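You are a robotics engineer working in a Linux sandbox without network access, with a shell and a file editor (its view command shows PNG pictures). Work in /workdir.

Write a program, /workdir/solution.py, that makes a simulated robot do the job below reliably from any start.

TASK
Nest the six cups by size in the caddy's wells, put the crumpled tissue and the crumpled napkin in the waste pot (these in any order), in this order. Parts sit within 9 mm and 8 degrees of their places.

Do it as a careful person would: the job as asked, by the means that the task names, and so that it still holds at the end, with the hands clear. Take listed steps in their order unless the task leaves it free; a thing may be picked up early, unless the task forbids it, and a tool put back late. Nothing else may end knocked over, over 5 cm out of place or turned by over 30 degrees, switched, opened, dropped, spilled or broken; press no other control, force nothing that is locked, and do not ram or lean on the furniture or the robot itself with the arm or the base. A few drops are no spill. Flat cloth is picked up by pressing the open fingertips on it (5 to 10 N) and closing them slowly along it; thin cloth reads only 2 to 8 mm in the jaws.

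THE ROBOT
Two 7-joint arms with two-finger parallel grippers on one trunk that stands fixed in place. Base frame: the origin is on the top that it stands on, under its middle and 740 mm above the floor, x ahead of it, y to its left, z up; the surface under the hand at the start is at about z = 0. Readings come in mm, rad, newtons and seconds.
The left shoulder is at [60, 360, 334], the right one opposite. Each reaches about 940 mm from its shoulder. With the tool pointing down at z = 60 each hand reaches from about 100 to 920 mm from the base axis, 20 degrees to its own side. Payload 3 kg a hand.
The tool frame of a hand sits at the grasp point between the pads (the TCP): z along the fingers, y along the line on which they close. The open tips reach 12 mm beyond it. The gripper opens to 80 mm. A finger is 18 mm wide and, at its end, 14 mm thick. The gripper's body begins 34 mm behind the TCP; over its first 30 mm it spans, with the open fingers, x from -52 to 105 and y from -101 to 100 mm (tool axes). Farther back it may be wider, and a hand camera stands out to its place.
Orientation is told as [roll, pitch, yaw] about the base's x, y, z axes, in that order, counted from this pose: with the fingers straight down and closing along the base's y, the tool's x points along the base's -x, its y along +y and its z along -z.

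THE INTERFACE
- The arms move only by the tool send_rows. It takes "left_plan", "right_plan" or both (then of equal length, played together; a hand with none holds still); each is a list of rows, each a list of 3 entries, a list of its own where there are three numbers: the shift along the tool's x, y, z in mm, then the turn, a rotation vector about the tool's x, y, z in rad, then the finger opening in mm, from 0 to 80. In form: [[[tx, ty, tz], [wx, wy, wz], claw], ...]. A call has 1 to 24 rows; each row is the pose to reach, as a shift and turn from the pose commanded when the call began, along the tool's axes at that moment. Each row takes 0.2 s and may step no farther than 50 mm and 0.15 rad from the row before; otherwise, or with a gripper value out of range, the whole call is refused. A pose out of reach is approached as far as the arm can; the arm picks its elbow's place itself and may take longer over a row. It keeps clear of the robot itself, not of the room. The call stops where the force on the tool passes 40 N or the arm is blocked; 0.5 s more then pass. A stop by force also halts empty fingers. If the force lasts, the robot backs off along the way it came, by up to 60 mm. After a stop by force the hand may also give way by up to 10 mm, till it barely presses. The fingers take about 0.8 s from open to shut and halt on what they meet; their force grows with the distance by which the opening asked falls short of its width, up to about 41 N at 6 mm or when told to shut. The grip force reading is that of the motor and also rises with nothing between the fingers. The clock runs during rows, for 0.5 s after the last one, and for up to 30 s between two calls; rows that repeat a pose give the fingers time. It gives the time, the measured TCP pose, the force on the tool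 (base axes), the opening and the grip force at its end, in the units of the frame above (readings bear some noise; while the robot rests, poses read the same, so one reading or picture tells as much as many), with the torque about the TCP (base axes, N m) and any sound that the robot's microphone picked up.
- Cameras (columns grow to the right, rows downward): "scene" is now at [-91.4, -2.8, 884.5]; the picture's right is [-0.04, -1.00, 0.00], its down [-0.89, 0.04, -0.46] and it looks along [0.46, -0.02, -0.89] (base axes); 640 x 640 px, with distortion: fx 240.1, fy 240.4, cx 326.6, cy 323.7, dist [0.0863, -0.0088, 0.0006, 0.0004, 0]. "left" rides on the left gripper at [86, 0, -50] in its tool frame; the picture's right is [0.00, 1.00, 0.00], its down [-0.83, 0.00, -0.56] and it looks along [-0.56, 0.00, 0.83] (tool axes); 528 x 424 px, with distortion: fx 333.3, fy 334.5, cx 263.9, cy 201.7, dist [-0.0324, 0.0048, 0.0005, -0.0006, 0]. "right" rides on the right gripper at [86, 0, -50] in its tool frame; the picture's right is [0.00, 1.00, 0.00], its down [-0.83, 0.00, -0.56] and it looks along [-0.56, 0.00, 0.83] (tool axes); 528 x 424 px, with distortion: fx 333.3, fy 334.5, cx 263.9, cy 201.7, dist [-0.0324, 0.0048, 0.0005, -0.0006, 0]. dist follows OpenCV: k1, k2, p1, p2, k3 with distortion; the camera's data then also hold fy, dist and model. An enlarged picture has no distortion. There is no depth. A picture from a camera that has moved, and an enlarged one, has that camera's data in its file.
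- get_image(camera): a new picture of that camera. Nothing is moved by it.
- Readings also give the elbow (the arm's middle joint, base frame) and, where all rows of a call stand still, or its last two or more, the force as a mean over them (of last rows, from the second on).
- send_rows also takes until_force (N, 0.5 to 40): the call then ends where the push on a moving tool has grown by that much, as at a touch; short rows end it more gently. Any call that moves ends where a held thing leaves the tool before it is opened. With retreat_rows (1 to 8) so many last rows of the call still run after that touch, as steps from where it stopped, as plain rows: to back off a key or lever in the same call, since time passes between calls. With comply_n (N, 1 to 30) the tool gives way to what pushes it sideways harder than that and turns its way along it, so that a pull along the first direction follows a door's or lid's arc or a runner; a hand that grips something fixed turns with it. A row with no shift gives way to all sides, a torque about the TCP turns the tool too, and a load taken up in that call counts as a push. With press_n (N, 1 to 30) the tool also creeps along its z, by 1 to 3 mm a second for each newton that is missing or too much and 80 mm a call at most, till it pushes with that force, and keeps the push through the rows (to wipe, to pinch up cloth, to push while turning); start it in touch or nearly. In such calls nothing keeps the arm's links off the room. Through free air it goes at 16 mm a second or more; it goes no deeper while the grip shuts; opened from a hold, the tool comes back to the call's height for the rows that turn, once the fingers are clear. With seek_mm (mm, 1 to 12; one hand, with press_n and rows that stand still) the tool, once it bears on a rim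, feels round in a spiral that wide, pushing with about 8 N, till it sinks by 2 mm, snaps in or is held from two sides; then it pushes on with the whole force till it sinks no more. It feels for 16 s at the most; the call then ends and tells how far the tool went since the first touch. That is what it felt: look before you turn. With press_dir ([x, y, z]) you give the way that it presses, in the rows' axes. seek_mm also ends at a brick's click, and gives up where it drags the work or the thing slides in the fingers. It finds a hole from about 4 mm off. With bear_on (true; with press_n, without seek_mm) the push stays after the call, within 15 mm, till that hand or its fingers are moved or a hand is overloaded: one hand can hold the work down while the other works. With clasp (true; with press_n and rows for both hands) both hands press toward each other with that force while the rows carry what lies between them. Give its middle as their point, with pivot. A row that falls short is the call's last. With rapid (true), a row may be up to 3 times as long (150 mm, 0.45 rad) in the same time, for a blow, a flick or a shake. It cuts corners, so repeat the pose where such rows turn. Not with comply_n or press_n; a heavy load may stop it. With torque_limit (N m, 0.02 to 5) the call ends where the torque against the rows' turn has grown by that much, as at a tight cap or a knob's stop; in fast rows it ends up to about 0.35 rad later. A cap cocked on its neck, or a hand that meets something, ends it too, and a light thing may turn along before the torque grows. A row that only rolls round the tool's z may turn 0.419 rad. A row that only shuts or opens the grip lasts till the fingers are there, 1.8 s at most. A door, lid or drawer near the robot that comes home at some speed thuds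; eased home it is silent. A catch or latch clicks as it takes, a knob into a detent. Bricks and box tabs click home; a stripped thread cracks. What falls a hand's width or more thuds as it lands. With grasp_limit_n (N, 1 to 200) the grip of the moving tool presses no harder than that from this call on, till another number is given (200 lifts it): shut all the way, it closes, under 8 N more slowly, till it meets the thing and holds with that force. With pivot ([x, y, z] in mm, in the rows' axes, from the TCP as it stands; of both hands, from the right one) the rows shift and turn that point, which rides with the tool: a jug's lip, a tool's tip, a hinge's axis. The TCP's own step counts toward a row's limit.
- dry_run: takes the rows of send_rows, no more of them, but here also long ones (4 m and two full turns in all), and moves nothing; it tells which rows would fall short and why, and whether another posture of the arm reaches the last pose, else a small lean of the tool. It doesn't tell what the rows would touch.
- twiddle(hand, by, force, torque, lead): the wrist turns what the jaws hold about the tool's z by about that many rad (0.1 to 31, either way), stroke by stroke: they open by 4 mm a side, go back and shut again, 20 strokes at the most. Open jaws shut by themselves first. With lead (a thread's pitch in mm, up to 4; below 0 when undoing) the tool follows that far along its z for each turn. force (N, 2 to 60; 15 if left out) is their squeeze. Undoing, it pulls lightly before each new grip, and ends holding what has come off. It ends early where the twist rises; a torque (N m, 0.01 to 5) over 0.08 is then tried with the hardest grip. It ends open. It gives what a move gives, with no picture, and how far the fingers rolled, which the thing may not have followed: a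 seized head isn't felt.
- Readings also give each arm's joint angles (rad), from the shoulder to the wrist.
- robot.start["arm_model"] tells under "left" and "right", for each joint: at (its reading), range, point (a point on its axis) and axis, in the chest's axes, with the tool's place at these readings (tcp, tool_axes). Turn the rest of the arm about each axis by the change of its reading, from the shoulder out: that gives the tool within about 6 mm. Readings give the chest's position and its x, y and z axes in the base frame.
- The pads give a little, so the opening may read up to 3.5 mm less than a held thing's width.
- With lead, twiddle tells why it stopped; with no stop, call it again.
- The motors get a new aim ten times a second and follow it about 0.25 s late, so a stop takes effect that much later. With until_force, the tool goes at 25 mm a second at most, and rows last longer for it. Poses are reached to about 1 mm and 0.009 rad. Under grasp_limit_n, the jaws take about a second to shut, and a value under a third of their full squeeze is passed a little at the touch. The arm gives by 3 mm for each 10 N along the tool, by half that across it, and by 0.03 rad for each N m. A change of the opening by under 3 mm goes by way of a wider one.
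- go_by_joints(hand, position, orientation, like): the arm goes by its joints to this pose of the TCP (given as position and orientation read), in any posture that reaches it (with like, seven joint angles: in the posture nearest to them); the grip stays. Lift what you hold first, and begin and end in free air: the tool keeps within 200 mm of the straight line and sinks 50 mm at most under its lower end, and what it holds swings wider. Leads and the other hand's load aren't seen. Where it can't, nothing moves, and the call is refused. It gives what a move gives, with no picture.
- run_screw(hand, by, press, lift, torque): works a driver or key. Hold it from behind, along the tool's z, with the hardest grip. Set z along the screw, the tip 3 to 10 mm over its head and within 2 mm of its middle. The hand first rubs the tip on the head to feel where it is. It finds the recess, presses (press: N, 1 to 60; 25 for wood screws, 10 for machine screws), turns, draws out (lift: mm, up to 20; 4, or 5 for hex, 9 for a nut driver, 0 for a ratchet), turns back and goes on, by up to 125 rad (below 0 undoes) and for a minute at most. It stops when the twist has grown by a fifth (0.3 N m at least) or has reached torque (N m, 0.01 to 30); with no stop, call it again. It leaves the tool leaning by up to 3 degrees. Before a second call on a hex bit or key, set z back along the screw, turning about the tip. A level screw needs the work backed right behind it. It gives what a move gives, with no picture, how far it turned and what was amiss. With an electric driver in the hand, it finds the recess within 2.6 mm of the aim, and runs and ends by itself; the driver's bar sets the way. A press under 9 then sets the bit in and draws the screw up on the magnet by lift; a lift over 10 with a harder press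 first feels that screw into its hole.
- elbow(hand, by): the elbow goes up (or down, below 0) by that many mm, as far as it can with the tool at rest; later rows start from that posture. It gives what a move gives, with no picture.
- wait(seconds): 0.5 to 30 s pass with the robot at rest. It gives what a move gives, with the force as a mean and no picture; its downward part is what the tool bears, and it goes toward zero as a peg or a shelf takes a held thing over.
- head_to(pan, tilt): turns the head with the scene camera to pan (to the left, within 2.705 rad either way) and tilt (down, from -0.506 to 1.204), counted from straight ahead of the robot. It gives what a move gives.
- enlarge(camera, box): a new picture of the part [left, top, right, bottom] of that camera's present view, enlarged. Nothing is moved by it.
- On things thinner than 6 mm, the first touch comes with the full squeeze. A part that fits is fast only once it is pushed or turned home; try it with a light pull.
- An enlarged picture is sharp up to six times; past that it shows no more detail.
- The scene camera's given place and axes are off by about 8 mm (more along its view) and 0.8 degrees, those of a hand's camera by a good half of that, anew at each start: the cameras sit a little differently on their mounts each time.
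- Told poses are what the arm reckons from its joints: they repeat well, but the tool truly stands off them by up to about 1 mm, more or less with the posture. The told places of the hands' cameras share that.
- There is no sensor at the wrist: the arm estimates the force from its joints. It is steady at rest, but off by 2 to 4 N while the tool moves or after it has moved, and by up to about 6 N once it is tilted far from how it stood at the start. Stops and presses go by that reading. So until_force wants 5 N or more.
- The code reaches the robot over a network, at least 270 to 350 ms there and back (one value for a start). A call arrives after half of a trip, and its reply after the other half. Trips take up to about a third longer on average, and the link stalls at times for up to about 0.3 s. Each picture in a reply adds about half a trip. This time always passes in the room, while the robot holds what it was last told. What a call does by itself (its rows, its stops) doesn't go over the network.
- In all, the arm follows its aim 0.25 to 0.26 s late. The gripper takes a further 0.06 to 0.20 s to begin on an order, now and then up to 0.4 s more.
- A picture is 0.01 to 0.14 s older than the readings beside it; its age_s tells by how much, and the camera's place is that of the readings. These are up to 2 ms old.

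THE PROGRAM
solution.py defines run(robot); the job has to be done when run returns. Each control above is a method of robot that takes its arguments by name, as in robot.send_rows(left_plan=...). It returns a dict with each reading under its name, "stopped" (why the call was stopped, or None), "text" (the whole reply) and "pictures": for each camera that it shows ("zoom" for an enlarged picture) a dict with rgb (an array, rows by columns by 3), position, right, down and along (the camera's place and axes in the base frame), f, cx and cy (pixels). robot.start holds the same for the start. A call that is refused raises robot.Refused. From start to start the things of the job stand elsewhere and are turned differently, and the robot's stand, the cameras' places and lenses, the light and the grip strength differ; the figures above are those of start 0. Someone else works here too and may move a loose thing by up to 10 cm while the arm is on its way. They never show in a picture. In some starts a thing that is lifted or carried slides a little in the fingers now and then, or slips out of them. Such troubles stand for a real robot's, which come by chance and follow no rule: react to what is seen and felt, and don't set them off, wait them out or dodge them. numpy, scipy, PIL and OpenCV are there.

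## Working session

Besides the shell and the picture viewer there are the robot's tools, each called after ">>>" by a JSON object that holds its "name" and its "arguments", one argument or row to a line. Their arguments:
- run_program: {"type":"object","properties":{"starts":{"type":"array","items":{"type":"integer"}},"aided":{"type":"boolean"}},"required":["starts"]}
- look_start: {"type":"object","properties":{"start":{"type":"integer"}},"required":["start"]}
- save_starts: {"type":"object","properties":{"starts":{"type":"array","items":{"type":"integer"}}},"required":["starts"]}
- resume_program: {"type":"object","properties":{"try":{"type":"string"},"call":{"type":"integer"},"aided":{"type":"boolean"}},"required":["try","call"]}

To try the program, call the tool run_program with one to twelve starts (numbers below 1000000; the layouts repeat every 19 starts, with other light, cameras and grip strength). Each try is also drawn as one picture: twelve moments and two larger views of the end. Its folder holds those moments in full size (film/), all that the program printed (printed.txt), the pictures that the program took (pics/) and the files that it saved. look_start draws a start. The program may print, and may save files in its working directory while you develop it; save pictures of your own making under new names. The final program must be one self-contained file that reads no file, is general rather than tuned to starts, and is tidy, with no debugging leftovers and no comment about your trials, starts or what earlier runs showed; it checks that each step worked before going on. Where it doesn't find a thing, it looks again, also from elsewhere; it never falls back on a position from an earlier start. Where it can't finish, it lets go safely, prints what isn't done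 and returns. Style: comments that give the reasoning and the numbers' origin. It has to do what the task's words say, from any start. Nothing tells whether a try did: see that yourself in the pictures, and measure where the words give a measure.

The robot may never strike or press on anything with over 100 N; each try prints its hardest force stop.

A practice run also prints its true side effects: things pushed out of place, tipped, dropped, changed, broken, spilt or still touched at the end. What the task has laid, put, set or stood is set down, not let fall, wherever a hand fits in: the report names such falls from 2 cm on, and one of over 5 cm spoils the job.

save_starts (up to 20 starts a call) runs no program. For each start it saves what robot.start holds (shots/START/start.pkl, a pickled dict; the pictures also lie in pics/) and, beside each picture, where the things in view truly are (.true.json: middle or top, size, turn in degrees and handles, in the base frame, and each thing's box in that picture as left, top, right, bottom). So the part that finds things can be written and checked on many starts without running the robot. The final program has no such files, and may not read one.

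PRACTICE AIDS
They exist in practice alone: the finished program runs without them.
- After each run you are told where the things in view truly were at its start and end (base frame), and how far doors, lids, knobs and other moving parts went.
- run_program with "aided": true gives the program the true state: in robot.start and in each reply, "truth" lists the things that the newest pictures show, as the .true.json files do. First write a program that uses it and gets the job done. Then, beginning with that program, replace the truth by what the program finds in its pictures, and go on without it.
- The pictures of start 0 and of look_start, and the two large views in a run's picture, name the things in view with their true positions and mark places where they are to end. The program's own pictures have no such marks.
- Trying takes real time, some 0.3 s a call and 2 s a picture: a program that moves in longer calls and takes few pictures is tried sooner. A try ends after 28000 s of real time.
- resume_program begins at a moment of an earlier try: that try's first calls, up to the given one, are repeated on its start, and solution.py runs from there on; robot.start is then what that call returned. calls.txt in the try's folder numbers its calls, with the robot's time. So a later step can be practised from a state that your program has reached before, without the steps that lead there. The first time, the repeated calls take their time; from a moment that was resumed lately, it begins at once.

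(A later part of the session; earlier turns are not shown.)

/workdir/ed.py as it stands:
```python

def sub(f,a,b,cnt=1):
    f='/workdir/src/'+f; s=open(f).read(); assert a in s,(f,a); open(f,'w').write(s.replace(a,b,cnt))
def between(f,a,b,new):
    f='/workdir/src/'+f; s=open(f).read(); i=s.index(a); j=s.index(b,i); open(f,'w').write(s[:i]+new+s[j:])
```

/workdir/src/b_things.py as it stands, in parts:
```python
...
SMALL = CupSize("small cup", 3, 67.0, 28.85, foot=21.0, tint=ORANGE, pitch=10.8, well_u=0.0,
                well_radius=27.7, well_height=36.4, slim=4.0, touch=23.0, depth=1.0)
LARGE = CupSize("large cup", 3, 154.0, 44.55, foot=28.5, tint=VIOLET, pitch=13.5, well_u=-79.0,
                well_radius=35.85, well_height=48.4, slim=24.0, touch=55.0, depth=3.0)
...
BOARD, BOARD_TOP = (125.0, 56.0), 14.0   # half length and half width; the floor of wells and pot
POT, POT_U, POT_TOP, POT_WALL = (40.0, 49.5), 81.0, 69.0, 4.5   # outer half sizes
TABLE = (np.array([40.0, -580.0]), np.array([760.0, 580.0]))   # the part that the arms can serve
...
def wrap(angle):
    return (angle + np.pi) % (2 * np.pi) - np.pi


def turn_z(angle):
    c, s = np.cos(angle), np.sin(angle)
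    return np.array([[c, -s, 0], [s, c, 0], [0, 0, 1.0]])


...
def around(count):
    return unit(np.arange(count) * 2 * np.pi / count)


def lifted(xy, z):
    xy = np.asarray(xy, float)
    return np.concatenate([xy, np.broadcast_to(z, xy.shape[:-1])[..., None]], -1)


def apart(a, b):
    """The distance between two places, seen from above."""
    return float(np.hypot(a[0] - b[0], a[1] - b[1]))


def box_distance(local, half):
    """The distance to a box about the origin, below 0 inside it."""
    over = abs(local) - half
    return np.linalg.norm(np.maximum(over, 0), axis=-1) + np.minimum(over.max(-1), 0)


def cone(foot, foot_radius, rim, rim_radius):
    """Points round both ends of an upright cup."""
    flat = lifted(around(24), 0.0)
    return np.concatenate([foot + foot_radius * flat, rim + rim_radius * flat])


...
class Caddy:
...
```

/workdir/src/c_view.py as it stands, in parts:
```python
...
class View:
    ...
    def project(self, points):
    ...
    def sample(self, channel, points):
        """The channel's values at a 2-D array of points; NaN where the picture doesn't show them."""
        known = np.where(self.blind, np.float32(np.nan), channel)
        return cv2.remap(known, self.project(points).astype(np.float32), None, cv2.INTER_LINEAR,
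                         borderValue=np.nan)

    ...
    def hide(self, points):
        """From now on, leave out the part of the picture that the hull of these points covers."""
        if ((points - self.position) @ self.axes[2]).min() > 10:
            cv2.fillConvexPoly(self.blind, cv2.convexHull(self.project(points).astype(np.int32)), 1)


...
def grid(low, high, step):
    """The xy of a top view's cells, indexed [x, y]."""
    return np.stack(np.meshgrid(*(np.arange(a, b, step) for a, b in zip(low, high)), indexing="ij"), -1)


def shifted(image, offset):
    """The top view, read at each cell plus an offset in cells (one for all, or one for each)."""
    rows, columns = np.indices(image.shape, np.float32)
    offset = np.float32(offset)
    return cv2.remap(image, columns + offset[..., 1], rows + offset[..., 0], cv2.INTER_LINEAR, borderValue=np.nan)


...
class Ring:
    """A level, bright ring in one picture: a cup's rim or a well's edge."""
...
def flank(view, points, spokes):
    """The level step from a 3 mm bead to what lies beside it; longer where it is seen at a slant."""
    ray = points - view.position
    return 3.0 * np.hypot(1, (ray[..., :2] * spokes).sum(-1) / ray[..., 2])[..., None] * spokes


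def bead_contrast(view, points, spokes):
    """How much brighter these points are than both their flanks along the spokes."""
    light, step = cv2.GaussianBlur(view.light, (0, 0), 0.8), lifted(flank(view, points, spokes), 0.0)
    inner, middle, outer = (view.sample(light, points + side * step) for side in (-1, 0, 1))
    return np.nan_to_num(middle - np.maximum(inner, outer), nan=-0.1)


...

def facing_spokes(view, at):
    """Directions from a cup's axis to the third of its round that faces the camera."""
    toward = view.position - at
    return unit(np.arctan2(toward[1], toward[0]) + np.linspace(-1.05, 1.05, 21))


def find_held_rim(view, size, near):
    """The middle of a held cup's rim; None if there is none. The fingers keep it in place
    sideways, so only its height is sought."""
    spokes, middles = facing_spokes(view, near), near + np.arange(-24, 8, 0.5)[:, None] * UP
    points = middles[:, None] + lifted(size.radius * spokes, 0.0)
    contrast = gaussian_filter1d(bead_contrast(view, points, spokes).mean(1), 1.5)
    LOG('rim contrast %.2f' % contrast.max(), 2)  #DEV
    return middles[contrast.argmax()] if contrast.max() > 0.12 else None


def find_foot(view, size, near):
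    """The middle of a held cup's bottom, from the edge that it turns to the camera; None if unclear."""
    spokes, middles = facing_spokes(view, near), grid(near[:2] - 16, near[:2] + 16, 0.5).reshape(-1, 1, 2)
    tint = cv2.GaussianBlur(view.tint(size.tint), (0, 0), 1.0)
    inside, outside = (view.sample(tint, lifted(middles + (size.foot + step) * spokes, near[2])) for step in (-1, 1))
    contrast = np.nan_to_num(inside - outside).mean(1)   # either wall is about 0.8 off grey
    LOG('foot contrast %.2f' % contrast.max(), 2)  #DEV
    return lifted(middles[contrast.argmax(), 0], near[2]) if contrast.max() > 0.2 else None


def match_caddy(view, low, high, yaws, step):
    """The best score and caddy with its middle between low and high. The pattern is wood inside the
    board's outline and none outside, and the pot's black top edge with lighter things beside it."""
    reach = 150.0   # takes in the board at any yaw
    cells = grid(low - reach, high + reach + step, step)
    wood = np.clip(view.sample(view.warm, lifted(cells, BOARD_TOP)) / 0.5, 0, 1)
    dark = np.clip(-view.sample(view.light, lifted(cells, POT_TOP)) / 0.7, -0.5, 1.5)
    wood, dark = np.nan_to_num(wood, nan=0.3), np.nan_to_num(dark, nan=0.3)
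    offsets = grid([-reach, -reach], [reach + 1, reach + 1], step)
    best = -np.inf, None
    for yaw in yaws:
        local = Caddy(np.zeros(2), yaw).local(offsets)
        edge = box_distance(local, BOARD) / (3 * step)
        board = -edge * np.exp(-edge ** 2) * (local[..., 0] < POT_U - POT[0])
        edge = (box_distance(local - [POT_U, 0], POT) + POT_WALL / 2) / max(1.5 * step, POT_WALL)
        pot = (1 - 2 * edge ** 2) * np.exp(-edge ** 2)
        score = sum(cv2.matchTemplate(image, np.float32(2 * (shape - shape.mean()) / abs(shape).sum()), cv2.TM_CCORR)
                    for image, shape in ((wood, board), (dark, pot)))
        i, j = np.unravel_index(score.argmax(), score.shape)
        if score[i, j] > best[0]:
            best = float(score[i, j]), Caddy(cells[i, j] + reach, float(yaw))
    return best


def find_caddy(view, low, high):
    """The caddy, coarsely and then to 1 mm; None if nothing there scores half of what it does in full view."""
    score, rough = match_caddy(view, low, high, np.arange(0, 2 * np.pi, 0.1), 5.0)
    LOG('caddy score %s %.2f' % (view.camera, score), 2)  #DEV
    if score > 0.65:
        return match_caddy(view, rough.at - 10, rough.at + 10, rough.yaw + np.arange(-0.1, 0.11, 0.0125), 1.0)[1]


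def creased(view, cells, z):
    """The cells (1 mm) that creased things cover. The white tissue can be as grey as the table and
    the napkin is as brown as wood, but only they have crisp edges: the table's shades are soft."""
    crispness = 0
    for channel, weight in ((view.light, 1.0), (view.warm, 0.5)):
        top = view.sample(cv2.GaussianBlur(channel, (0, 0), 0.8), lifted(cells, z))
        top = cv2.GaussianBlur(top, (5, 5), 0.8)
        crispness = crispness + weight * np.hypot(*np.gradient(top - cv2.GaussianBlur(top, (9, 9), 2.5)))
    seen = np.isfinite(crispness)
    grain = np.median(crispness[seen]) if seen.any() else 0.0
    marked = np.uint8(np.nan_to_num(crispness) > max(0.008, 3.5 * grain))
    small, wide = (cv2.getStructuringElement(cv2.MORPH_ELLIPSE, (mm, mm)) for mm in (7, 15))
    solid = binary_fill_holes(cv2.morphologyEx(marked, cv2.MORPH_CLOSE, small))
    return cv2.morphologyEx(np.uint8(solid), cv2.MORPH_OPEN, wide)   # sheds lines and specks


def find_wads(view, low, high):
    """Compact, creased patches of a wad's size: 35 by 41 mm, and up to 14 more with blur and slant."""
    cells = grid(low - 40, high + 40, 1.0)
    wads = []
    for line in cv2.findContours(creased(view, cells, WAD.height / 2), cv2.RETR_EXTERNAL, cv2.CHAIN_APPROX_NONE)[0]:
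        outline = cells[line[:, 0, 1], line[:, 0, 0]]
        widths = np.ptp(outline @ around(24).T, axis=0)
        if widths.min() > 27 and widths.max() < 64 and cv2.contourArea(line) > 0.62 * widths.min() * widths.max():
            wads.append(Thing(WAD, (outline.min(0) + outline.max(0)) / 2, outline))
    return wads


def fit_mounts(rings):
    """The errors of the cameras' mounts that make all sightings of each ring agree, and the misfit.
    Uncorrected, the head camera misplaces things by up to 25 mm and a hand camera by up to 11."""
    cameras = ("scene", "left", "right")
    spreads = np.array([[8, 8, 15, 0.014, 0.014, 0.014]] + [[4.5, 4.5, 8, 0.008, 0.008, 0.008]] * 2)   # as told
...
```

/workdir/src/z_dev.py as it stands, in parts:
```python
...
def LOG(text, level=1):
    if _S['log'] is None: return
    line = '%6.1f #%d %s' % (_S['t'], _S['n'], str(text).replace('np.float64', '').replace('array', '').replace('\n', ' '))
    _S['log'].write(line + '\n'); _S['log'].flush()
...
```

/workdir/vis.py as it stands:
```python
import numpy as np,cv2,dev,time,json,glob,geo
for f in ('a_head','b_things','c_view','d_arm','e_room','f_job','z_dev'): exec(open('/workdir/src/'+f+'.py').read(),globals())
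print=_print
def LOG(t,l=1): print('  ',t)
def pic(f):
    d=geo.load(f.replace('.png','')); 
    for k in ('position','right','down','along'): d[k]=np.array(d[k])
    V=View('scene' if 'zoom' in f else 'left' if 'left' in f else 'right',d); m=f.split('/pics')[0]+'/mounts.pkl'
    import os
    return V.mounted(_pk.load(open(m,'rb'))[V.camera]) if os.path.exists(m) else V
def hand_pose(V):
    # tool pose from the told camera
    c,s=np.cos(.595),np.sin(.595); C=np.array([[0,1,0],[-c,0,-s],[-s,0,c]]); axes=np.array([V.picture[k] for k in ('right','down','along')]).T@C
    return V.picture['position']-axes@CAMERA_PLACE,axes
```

View /workdir/m.png

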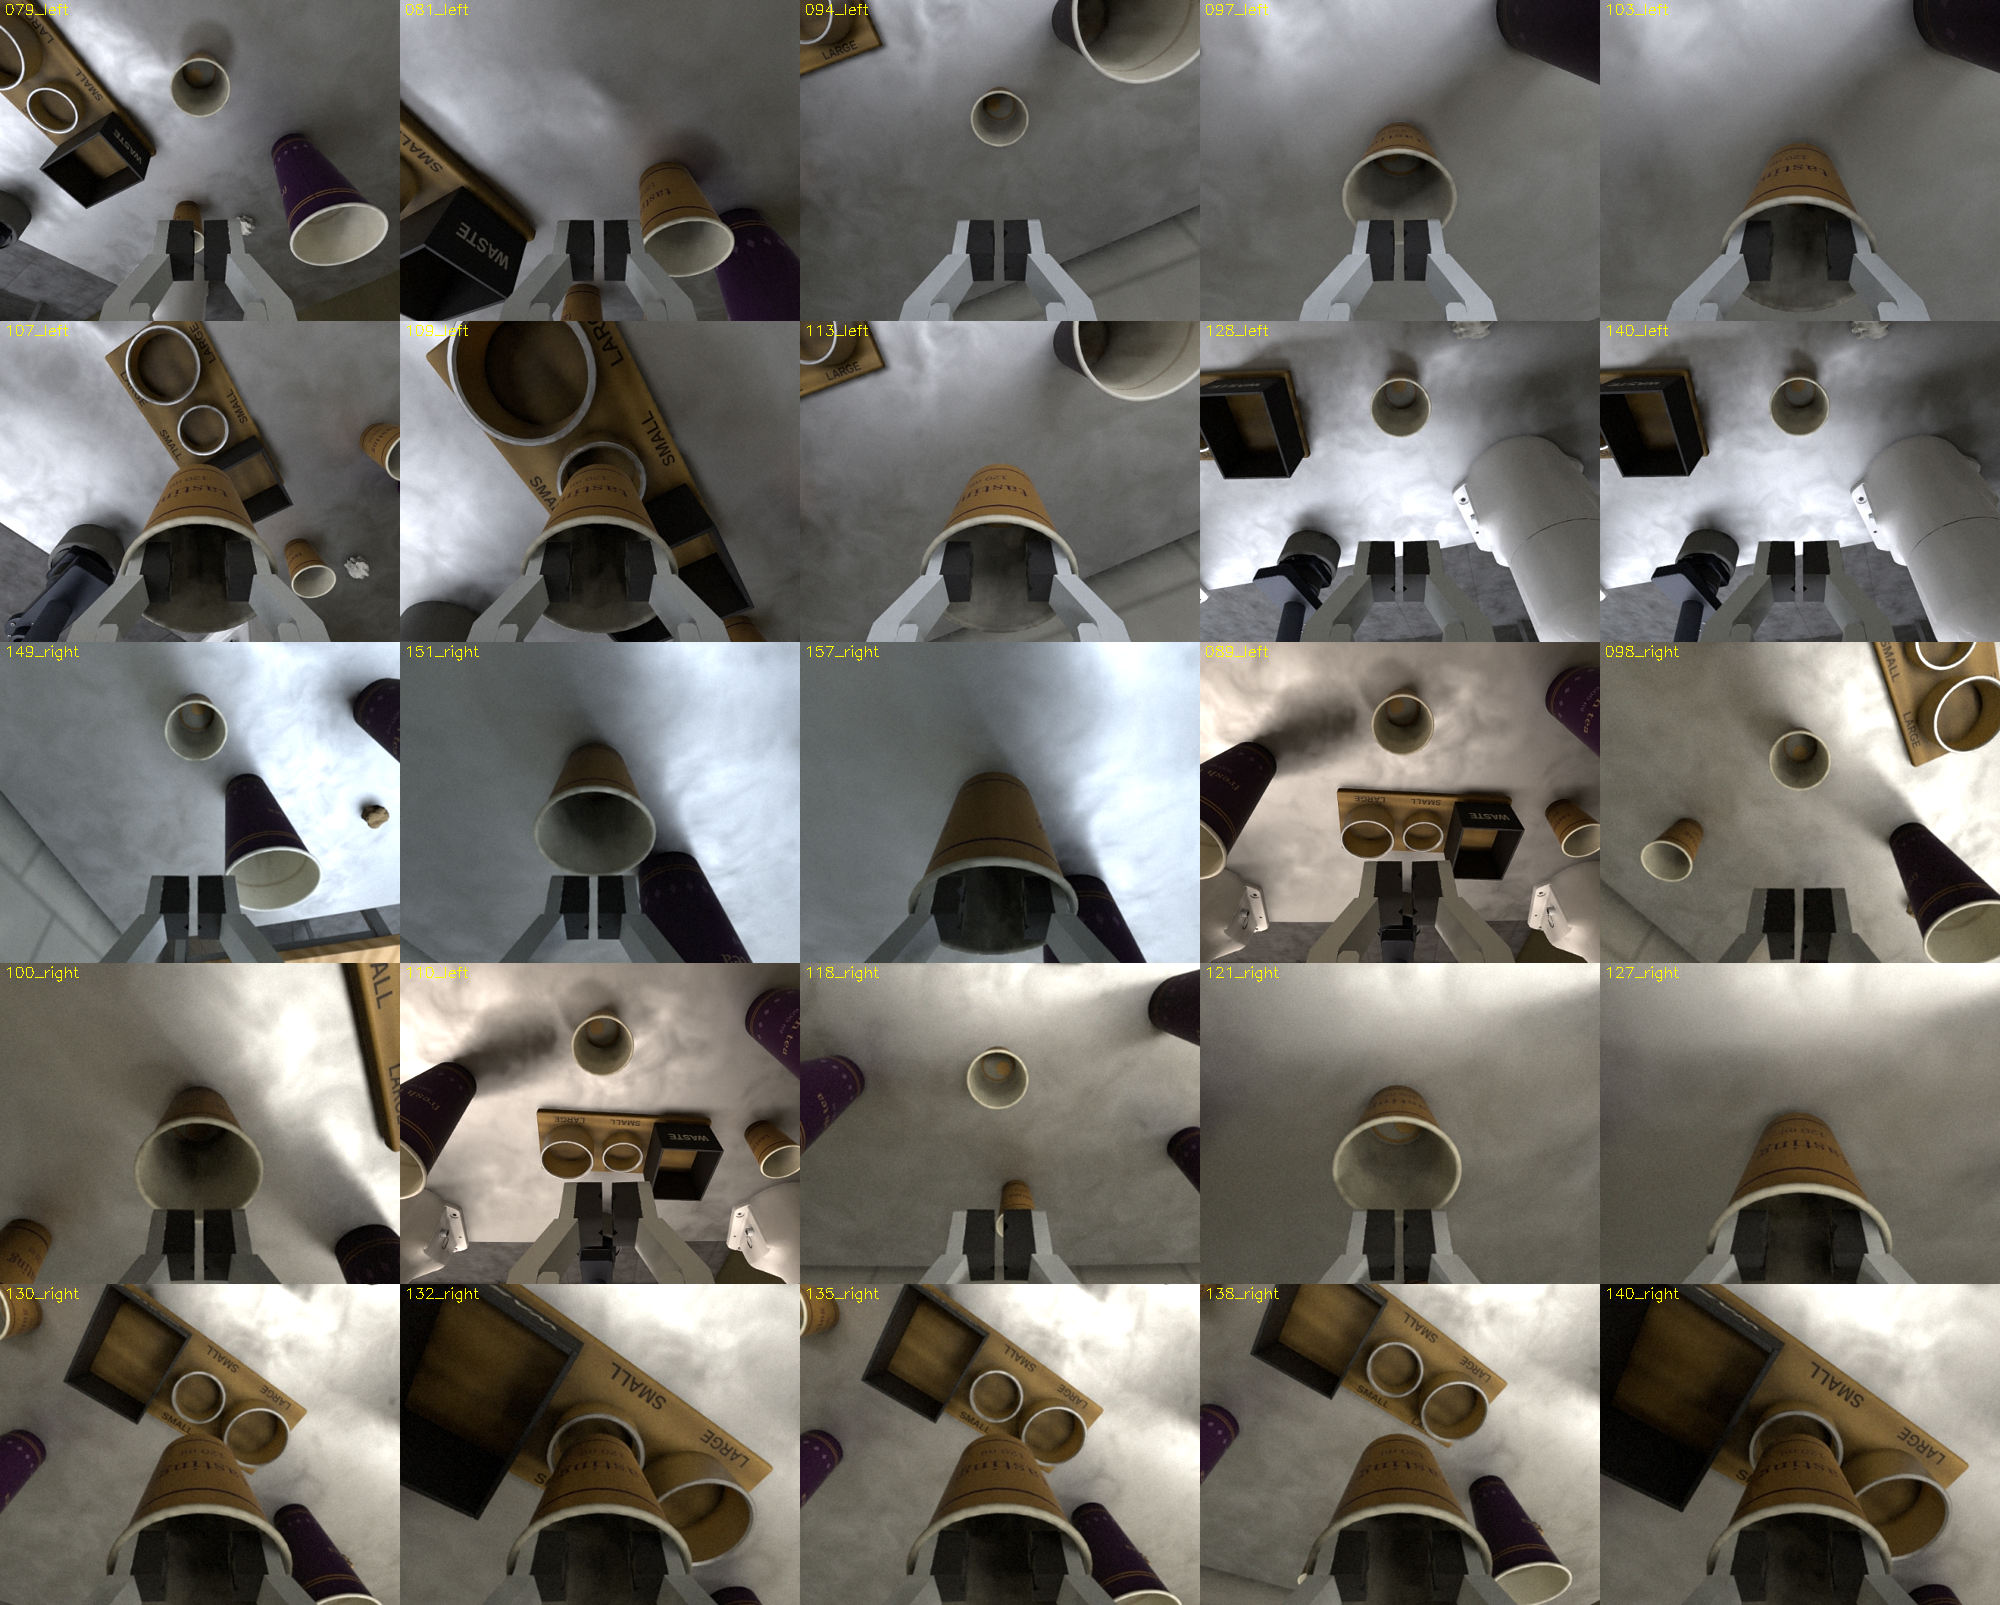

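```bash
cd /workdir; python3 - <<'E'
from ed import *
between('c_view.py','def bead_contrast','def facing_spokes','''def bead_contrasts(view, points, spokes):
    """How much brighter these points are than both their flanks along the spokes, and how much
    darker than the outer one: where the table glares, it outshines a white rim."""
    light, step = cv2.GaussianBlur(view.light, (0, 0), 0.8), lifted(flank(view, points, spokes), 0.0)
    inner, middle, outer = (view.sample(light, points + side * step) for side in (-1, 0, 1))
    return np.nan_to_num([middle - np.maximum(inner, outer), outer - middle], nan=-0.1)


def trace_ring(view, at, sought, z, slack=4.0, least=0.25):
    """Follow a rim or edge within slack of the given circle, over at least that share of its round."""
    spokes, radius = around(90), sought
    for reach in (slack, 2.0):
        points = lifted(at + (radius + np.arange(-reach, reach + 0.1, 0.25))[:, None] * spokes[:, None], z)
        ridge, glare = gaussian_filter1d(bead_contrasts(view, points, spokes[:, None]), 2.0, axis=2)
        bright = ridge.max(1) > 0.03   # about three times the smoothed grain
        best = np.where(bright, ridge.argmax(1), glare.argmax(1))
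        lit = (bright | (glare.max(1) > 0.1)) & (best > 0) & (best < points.shape[1] - 1)
        if lit.mean() < least:
            return None
        crest = points[lit, best[lit], :2]
        fit = least_squares(lambda p: np.append(np.linalg.norm(crest - p[:2], axis=1) - p[2], 0.5 * (p[2] - sought)),
                            [*at, radius], loss="cauchy", f_scale=0.5)
        at, radius, close = fit.x[:2], fit.x[2], abs(fit.fun[:-1]) < 1.0
    share = close.sum() / len(spokes)
    return Ring(view, z, sought, at, radius, share, view.project(lifted(crest[close], z))) if share >= least else None


def find_rings(view, radius, z, low, high, least=0.55):
    """The rims of this radius and height between low and high, the most complete first.
    Chance arcs on other things make up less than half a round."""
    step = 1.5
    cells = grid(low - radius - 6, high + radius + 6, step)
    light = view.sample(cv2.GaussianBlur(view.light, (0, 0), 0.7), lifted(cells, z))
    votes = np.zeros_like(light)
    for spoke in around(36)[:18]:
        side = flank(view, lifted(cells[::8, ::8], z), spoke) * 1.15 / step
        side = cv2.resize(np.float32(side), light.shape[::-1])
        flanks = shifted(light, side), shifted(light, -side)
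        ridge = (light - np.maximum(*flanks)) / 0.06
        for sign, outer in zip((1, -1), flanks):
            vote = np.nan_to_num(np.clip(np.maximum(ridge, np.minimum((outer - light) / 0.3, 0.6)), 0, 1))
            votes += np.nan_to_num(shifted(vote, sign * spoke * radius / step)) / 36
    rings = []
    for _ in range(10):
        at = cells[np.unravel_index(votes.argmax(), votes.shape)]
        if votes.max() < least / 2.5:
            break
        votes[np.linalg.norm(cells - at, axis=-1) < radius] = 0
        ring = trace_ring(view, at, radius, z, least=least)
        if ring and abs(ring.radius / radius - 1) < 0.07:   # an uncorrected camera is off by up to 4 %
            rings.append(ring)
    return sorted(rings, key=lambda ring: -ring.share)


''')
sub('c_view.py','bead_contrast(view, points, spokes).mean(1)','bead_contrasts(view, points, spokes)[0].mean(1)')
sub('c_view.py','contrast.max() > 0.12','contrast.max() > 0.2')
between('c_view.py','def match_caddy','def creased','''def find_caddy(view, low, high):
    """The caddy with its middle between low and high, or None. The pattern is wood inside the board's
    outline and none outside, and the pot's black top edge with lighter things beside it."""
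    step, reach = 5.0, 150.0   # the reach takes in the board at any yaw
    cells = grid(low - reach, high + reach + step, step)
    wood = np.clip(view.sample(view.warm, lifted(cells, BOARD_TOP)) / 0.5, 0, 1)
    dark = np.clip(-view.sample(view.light, lifted(cells, POT_TOP)) / 0.7, -0.5, 1.5)
    wood, dark = np.nan_to_num(wood, nan=0.3), np.nan_to_num(dark, nan=0.3)
    offsets = grid([-reach, -reach], [reach + 1, reach + 1], step)
    best, caddy = 0.65, None   # half of what it scores in full view
    for yaw in np.arange(0, 2 * np.pi, 0.1):
        local = Caddy(np.zeros(2), yaw).local(offsets)
        edge = box_distance(local, BOARD) / 15
        board = -edge * np.exp(-edge ** 2) * (local[..., 0] < POT_U - POT[0])
        edge = (box_distance(local - [POT_U, 0], POT) + POT_WALL / 2) / 7.5
        pot = (1 - 2 * edge ** 2) * np.exp(-edge ** 2)
        score = sum(cv2.matchTemplate(image, np.float32(2 * (shape - shape.mean()) / abs(shape).sum()), cv2.TM_CCORR)
                    for image, shape in ((wood, board), (dark, pot)))
        if score.max() > best:
            best, caddy = score.max(), Caddy(cells[np.unravel_index(score.argmax(), score.shape)] + reach, yaw)
    LOG('caddy score %s %.2f' % (view.camera, best), 2)  #DEV
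    return caddy and align_caddy(view, align_caddy(view, caddy, 2.5), 0.8)


def align_caddy(view, rough, step):
    """Shift and turn the caddy by up to five steps, till board and pot lie on their outlines.
    A side that faces the camera is outlined by its lower edge, any other by its upper one."""
    camera, shifts = rough.local(view.position[:2]), grid([-5, -5], [6, 6], 1.0).reshape(-1, 1, 2) * step
    yaws, scores = rough.yaw + np.arange(-5, 6) * step / 150, 0
    for u, half, low, high, channel in ((0, BOARD, 0, BOARD_TOP, view.warm), (POT_U, POT, BOARD_TOP, POT_TOP, -view.light)):
        normals = np.repeat(around(4).round(), 12, axis=0)
        edges = (normals + normals[:, ::-1] * np.tile(np.linspace(-0.85, 0.85, 12), 4)[:, None]) * half + [u, 0]
        heights = np.where(((camera - edges) * normals).sum(1) > 0, low, high)
        inside, outside = (view.sample(cv2.GaussianBlur(channel, (0, 0), 1.0), lifted(np.concatenate(
            [rough.at + shifts + (edges + side * normals) @ turn_z(yaw)[:2, :2].T for yaw in yaws]), heights))
            for side in (-step - 0.5, step + 0.5))
        scores = scores + np.nan_to_num(np.tanh(np.maximum(inside - outside, 0))).sum(1)
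    turn, shift = divmod(scores.argmax(), len(shifts))
    return Caddy(rough.at + shifts[shift, 0], yaws[turn])


''')
E
cat > t12.py <<'E'
from vis import *
import sys; sys.path.insert(0,'src'); from lay import LAY
def LOG(*a): pass
for run,l in (('011_start0',0),('011_start9',9)):
  T=LAY[l]; c=np.array(T[0][1:3])
  for f in sorted(glob.glob(f'runs/{run}/pics/*.png'))[3:]:
    V=pic(f); at,axes=hand_pose(V); out=f[-13:-4]+' z%.0f'%at[2]
    cad=find_caddy(V,c-120,c+120)
    if cad: out+=' caddy %s %.1f'%((cad.at-c).round(1),np.degrees(wrap(cad.yaw-np.radians(T[0][3]))))
    for S in (LARGE,SMALL):
        for r in find_rings(V,S.radius,S.height,*TABLE,.45):
            d=min(apart(r.at,o[1:3]) for o in T if o[0]==S.name[:5])
            if apart(r.at,c)>110: out+=' %s[%.2f %.1f d%.0f]'%(S.name[0],r.share,r.radius,d)
            if S is LARGE and r.share>.55: V.hide(cone(lifted(r.at,0),32,lifted(r.at,155),48))
    if 'zoom' not in f or int(f[-12:-9])<20: print(out)
E
python3 t12.py | sed 's/np.float64//g; s/array//g' | cut -c1-170
```

```text
   caddy score scene 0.78
/005_zoom z785 caddy [ 0.  -0.8] 0.3 l[1.00 44.6 d2] l[1.00 44.3 d3] s[1.00 28.8 d2]
   caddy score scene 0.89
/006_zoom z785 caddy [-1.6 -1.7] 0.5 l[1.00 44.3 d1] s[1.00 28.8 d2] s[1.00 28.8 d1]
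   caddy score left 1.44
/011_left z232 caddy [-0.8  0.9] 0.9 s[1.00 28.7 d2]
   caddy score left 1.27
/015_left z226 caddy [-0.8  0.9] 0.6 s[1.00 28.5 d1]
   caddy score left 1.41
/019_left z301 caddy [-0.8  1.7] 0.6 s[1.00 28.9 d2] s[0.50 28.6 d2]
   caddy score left 0.66
/023_left z361 caddy [ 29.2 113.3] 179.8 l[0.84 44.7 d3] s[1.00 29.0 d1] s[0.48 28.8 d2]
   caddy score left 1.21
/026_left z360 caddy [0.  1.7] 0.3 l[1.00 44.6 d2] s[1.00 28.8 d2] s[1.00 28.7 d1] s[0.98 28.5 d1]
   caddy score right 1.32
033_right z231 caddy [0.8 0. ] 0.6
   caddy score right 1.27
037_right z227 caddy [ 0.  -2.5] 0.6 s[0.66 28.9 d1]
   caddy score right 1.35
041_right z301 caddy [0.  0.9] 0.6 s[0.98 28.7 d2] s[0.78 28.7 d2] s[0.52 28.4 d1] s[0.50 28.2 d60]
   caddy score right 0.65
045_right z360 l[0.70 43.0 d1] s[0.73 27.0 d3] s[0.64 27.4 d2]
   caddy score right 1.23
048_right z360 caddy [-0.8  0. ] 1.2 s[1.00 28.8 d2] s[0.99 28.9 d1]
   caddy score scene 0.79
   caddy score scene 0.89
   caddy score right 0.65
056_right z250 s[1.00 29.0 d2] s[0.96 28.9 d1]
   caddy score right 0.65
058_right z107 s[0.97 29.0 d2]
   caddy score right 0.65
064_right z81 s[0.47 29.7 d18]
   caddy score scene 0.79
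   caddy score scene 0.88
   caddy score left 1.23
/079_left z252 caddy [-1.7  0.9] 1.6 l[1.00 44.4 d1] s[0.78 27.6 d2]
   caddy score left 0.65
/081_left z108 s[0.74 29.1 d75]
   caddy score scene 0.79
   caddy score scene 0.89
   caddy score left 0.65
/094_left z249 s[1.00 28.8 d2]
   caddy score left 0.65
/097_left z107 s[0.70 29.0 d2]
   caddy score left 0.65
/103_left z82 s[0.50 28.5 d9]
   caddy score left 0.94
/107_left z249 caddy [-0.8  0.9] 0.9 s[1.00 28.7 d2]
   caddy score left 0.84
/109_left z114 caddy [0.8 5.1] 0.6
   caddy score left 0.65
/113_left z250
   caddy score scene 0.79
   caddy score scene 0.89
   caddy score left 0.65
/128_left z250 s[0.77 27.5 d1]
   caddy score scene 0.79
   caddy score scene 0.89
   caddy score left 0.65
/140_left z252 s[0.77 27.5 d1]
   caddy score scene 0.79
   caddy score scene 0.89
   caddy score right 0.65
149_right z249 l[0.52 44.9 d2] s[1.00 29.0 d1]
   caddy score right 0.65
151_right z107 s[0.77 28.7 d2]
   caddy score right 0.65
157_right z81
   caddy score scene 0.79
   caddy score scene 0.90
   caddy score scene 0.65
/005_zoom z786 l[1.00 44.4 d1] l[1.00 44.3 d1] s[1.00 28.6 d1] s[0.74 28.7 d1]
   caddy score scene 1.19
/006_zoom z786 caddy [0.8 0. ] -0.5 l[1.00 44.3 d1] s[1.00 28.7 d1] s[0.91 28.7 d1]
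   caddy score left 1.24
/011_left z230 caddy [0.8 0.1] 0.1 s[0.88 28.7 d1] s[0.71 28.8 d0]
   caddy score left 1.22
/015_left z225 caddy [ 0.8 -0.8] 0.1 s[1.00 28.6 d0] s[0.80 28.7 d1]
   caddy score left 1.49
/019_left z300 caddy [0.  0.9] 0.1 s[1.00 28.7 d1] s[1.00 28.8 d1]
   caddy score left 0.65
/023_left z359 l[1.00 44.4 d1] l[0.62 44.4 d0] s[0.78 28.7 d1] s[0.69 28.7 d1]
   caddy score left 1.18
/026_left z360 caddy [ 0.8 -0.8] 0.1 l[1.00 44.4 d0] s[1.00 28.8 d0] s[0.87 28.6 d0] s[0.58 28.3 d0]
   caddy score right 1.30
033_right z232 caddy [1.6 0.8] 0.1
   caddy score right 1.23
037_right z226 caddy [ 0.8 -3.2] -0.2 s[1.00 28.9 d1]
   caddy score right 1.40
041_right z301 caddy [0.  0.8] 0.1 s[1.00 28.7 d1] s[1.00 28.7 d1]
   caddy score right 0.65
044_right z360 l[0.58 43.6 d3] s[0.69 29.1 d2] s[0.60 27.2 d3]
   caddy score right 1.48
048_right z360 caddy [ 0.8 -4.1] 0.4 l[0.78 44.3 d1] s[1.00 29.0 d1] s[1.00 28.8 d1]
   caddy score scene 0.65
   caddy score scene 1.20
   caddy score left 1.22
/056_left z252 caddy [ 0.  -0.8] 1.4 l[0.80 44.6 d0] s[0.66 29.0 d0]
   caddy score left 0.65
/058_left z107 s[0.91 28.9 d1]
   caddy score left 0.65
/064_left z81
   caddy score scene 0.65
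   caddy score scene 1.19
   caddy score right 0.65
077_right z248 s[1.00 28.8 d1] s[0.82 29.0 d5]
   caddy score right 0.65
079_right z107 s[0.69 29.0 d5]
   caddy score scene 0.65
   caddy score scene 1.19
   caddy score left 1.23
/089_left z250 caddy [ 0.  -0.8] 1.7 s[0.76 27.8 d7] s[0.69 28.9 d0]
   caddy score scene 0.65
   caddy score scene 1.19
   caddy score right 0.65
098_right z247 s[1.00 28.8 d1] s[0.83 29.0 d5]
   caddy score right 0.65
100_right z106 s[0.67 29.0 d5]
   caddy score scene 0.65
   caddy score scene 1.19
   caddy score left 1.22
/110_left z250 caddy [ 0.  -0.8] 1.4 s[0.76 27.8 d7] s[0.71 28.9 d1]
   caddy score scene 0.65
   caddy score scene 1.20
   caddy score right 0.65
118_right z249 s[1.00 28.8 d5]
   caddy score right 0.65
121_right z106 s[0.78 28.7 d5]
   caddy score right 0.65
127_right z81
   caddy score right 1.12
130_right z249 caddy [0.8 1.6] -0.2 s[0.52 28.9 d271]
   caddy score right 0.76
132_right z114 caddy [0.8 9.2] -0.5
   caddy score right 1.11
135_right z251 caddy [0.8 1.6] -0.2 s[0.47 28.3 d269] s[0.46 29.1 d47]
   caddy score right 1.14
138_right z249 caddy [0.8 1.6] -0.5 l[0.59 43.9 d2]
   caddy score right 0.83
140_right z120 caddy [ 2.5 28.4] -0.6
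   caddy score right 1.12
143_right z250 caddy [0.8 1.6] -0.2
   caddy score right 1.14
146_right z250 caddy [0.8 1.6] -0.2 l[0.63 43.9 d2] s[0.47 28.5 d162]
   caddy score right 0.83
148_right z121 caddy [ 2.5 25. ] -0.6
   caddy score right 1.10
150_right z251 caddy [0.8 0.8] -0.2
   caddy score right 0.65
154_right z250
   caddy score scene 0.65
   caddy score scene 1.19
```

```bash
cd /workdir; ls; wc -l src/*.py; cat src/a_head.py src/b_things.py
```

```text
build.py
dev.py
ed.py
exp_base.py
geo.py
m.png
m2.png
mont.py
obs.pkl
pics
runs
shots
solution.py
src
start0
t1.py
t10.py
t11.py
t12.py
t2.py
t3.py
t4.py
t5.py
t6.py
t7.py
t8.py
t9.py
vis.py
   22 src/a_head.py
  110 src/b_things.py
  284 src/c_view.py
  210 src/d_arm.py
  134 src/e_room.py
  476 src/f_job.py
    1 src/lay.py
   39 src/z_dev.py
 1276 total
"""Nest the six cups by size in the caddy's wells, then put the two paper wads in its waste pot.

Each thing is handled in one round: survey the table with the head camera, choose an arm and hand
poses that are clear and in reach, look again with the hand camera from close by, pick, carry, set
down by touch, and check the result in a picture.

A large cup (93 mm) is wider than the jaws (80 mm), and a finger outside a cup would land on the
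rim of the cup below it. So cups are held from inside, on the backs of the spread fingers.
The small cups go first, because the large stack would leave the hand no room over the small well.

Lengths are in mm and angles in rad, in the base frame unless noted.
"""
from dataclasses import dataclass, replace
from functools import cached_property
from itertools import chain, islice, product

import cv2
import numpy as np
from scipy.ndimage import binary_fill_holes, gaussian_filter1d
from scipy.optimize import least_squares
from scipy.spatial.transform import Rotation


# ---------------------------------------------------------------------------------------------
# The things. Their sizes are measured in pictures; their places are found anew each time.
# ---------------------------------------------------------------------------------------------


@dataclass(frozen=True)
class Kind:
    name: str
    count: int
    height: float   # of a cup: to the middle of its rim's 3 mm bead
    radius: float   # of a cup: that of the bead's middle


@dataclass(frozen=True)
class CupSize(Kind):
    foot: float   # radius of the bottom
    tint: tuple   # weights of red, green and blue that set its wall off from grey
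    pitch: float   # from rim to rim in a nested stack
    well_u: float   # its well's place along the caddy
    well_radius: float
    well_height: float
    slim: float   # finger gap that enters the cup with 8 mm or more to spare all round
    touch: float   # finger gap at which the fingers' backs meet the wall
    depth: float   # TCP under the rim; 6 mm lower the fingers' slanted part would bear on the rim


ORANGE, VIOLET = (1.0, 0.0, -1.0), (0.5, -1.0, 0.5)
SMALL = CupSize("small cup", 3, 67.0, 28.85, foot=21.0, tint=ORANGE, pitch=10.8, well_u=0.0,
                well_radius=27.7, well_height=36.4, slim=4.0, touch=23.0, depth=1.0)
LARGE = CupSize("large cup", 3, 154.0, 44.55, foot=28.5, tint=VIOLET, pitch=13.5, well_u=-79.0,
                well_radius=35.85, well_height=48.4, slim=24.0, touch=55.0, depth=3.0)
WAD = Kind("paper wad", 2, 26.0, 20.0)   # the tissue and the napkin are handled alike
ORDER = (SMALL, LARGE, WAD)

# The caddy's frame: u along the board toward the pot, v across, the origin in the board's middle.
BOARD, BOARD_TOP = (125.0, 56.0), 14.0   # half length and half width; the floor of wells and pot
POT, POT_U, POT_TOP, POT_WALL = (40.0, 49.5), 81.0, 69.0, 4.5   # outer half sizes
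TABLE = (np.array([40.0, -580.0]), np.array([760.0, 580.0]))   # the part that the arms can serve
UP = np.array([0.0, 0.0, 1.0])


class Setback(Exception):
    """A step didn't work out. The table is then surveyed again and the round begins anew."""


def wrap(angle):
    return (angle + np.pi) % (2 * np.pi) - np.pi


def turn_z(angle):
    c, s = np.cos(angle), np.sin(angle)
    return np.array([[c, -s, 0], [s, c, 0], [0, 0, 1.0]])


def unit(angle):
    return np.stack([np.cos(angle), np.sin(angle)], -1)


def around(count):
    return unit(np.arange(count) * 2 * np.pi / count)


def lifted(xy, z):
    xy = np.asarray(xy, float)
    return np.concatenate([xy, np.broadcast_to(z, xy.shape[:-1])[..., None]], -1)


def apart(a, b):
    """The distance between two places, seen from above."""
    return float(np.hypot(a[0] - b[0], a[1] - b[1]))


def box_distance(local, half):
    """The distance to a box about the origin, below 0 inside it."""
    over = abs(local) - half
    return np.linalg.norm(np.maximum(over, 0), axis=-1) + np.minimum(over.max(-1), 0)


def cone(foot, foot_radius, rim, rim_radius):
    """Points round both ends of an upright cup."""
    flat = lifted(around(24), 0.0)
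    return np.concatenate([foot + foot_radius * flat, rim + rim_radius * flat])


@dataclass(eq=False)
class Thing:
    kind: Kind
    at: np.ndarray
    outline: np.ndarray = None   # of a wad, seen from above

    def width(self, heading):
        return float(np.ptp(self.outline @ unit(heading)))


@dataclass
class Caddy:
    at: np.ndarray
    yaw: float

    def place(self, u, v=0.0):
        return self.at + u * unit(self.yaw) + v * unit(self.yaw + np.pi / 2)

    def local(self, xy):
        return (xy - self.at) @ turn_z(self.yaw)[:2, :2]

    def corners(self, u, half, *heights):
        return np.array([[*self.place(u + a * half[0], b * half[1]), z]
                         for a in (-1, 1) for b in (-1, 1) for z in heights])
```

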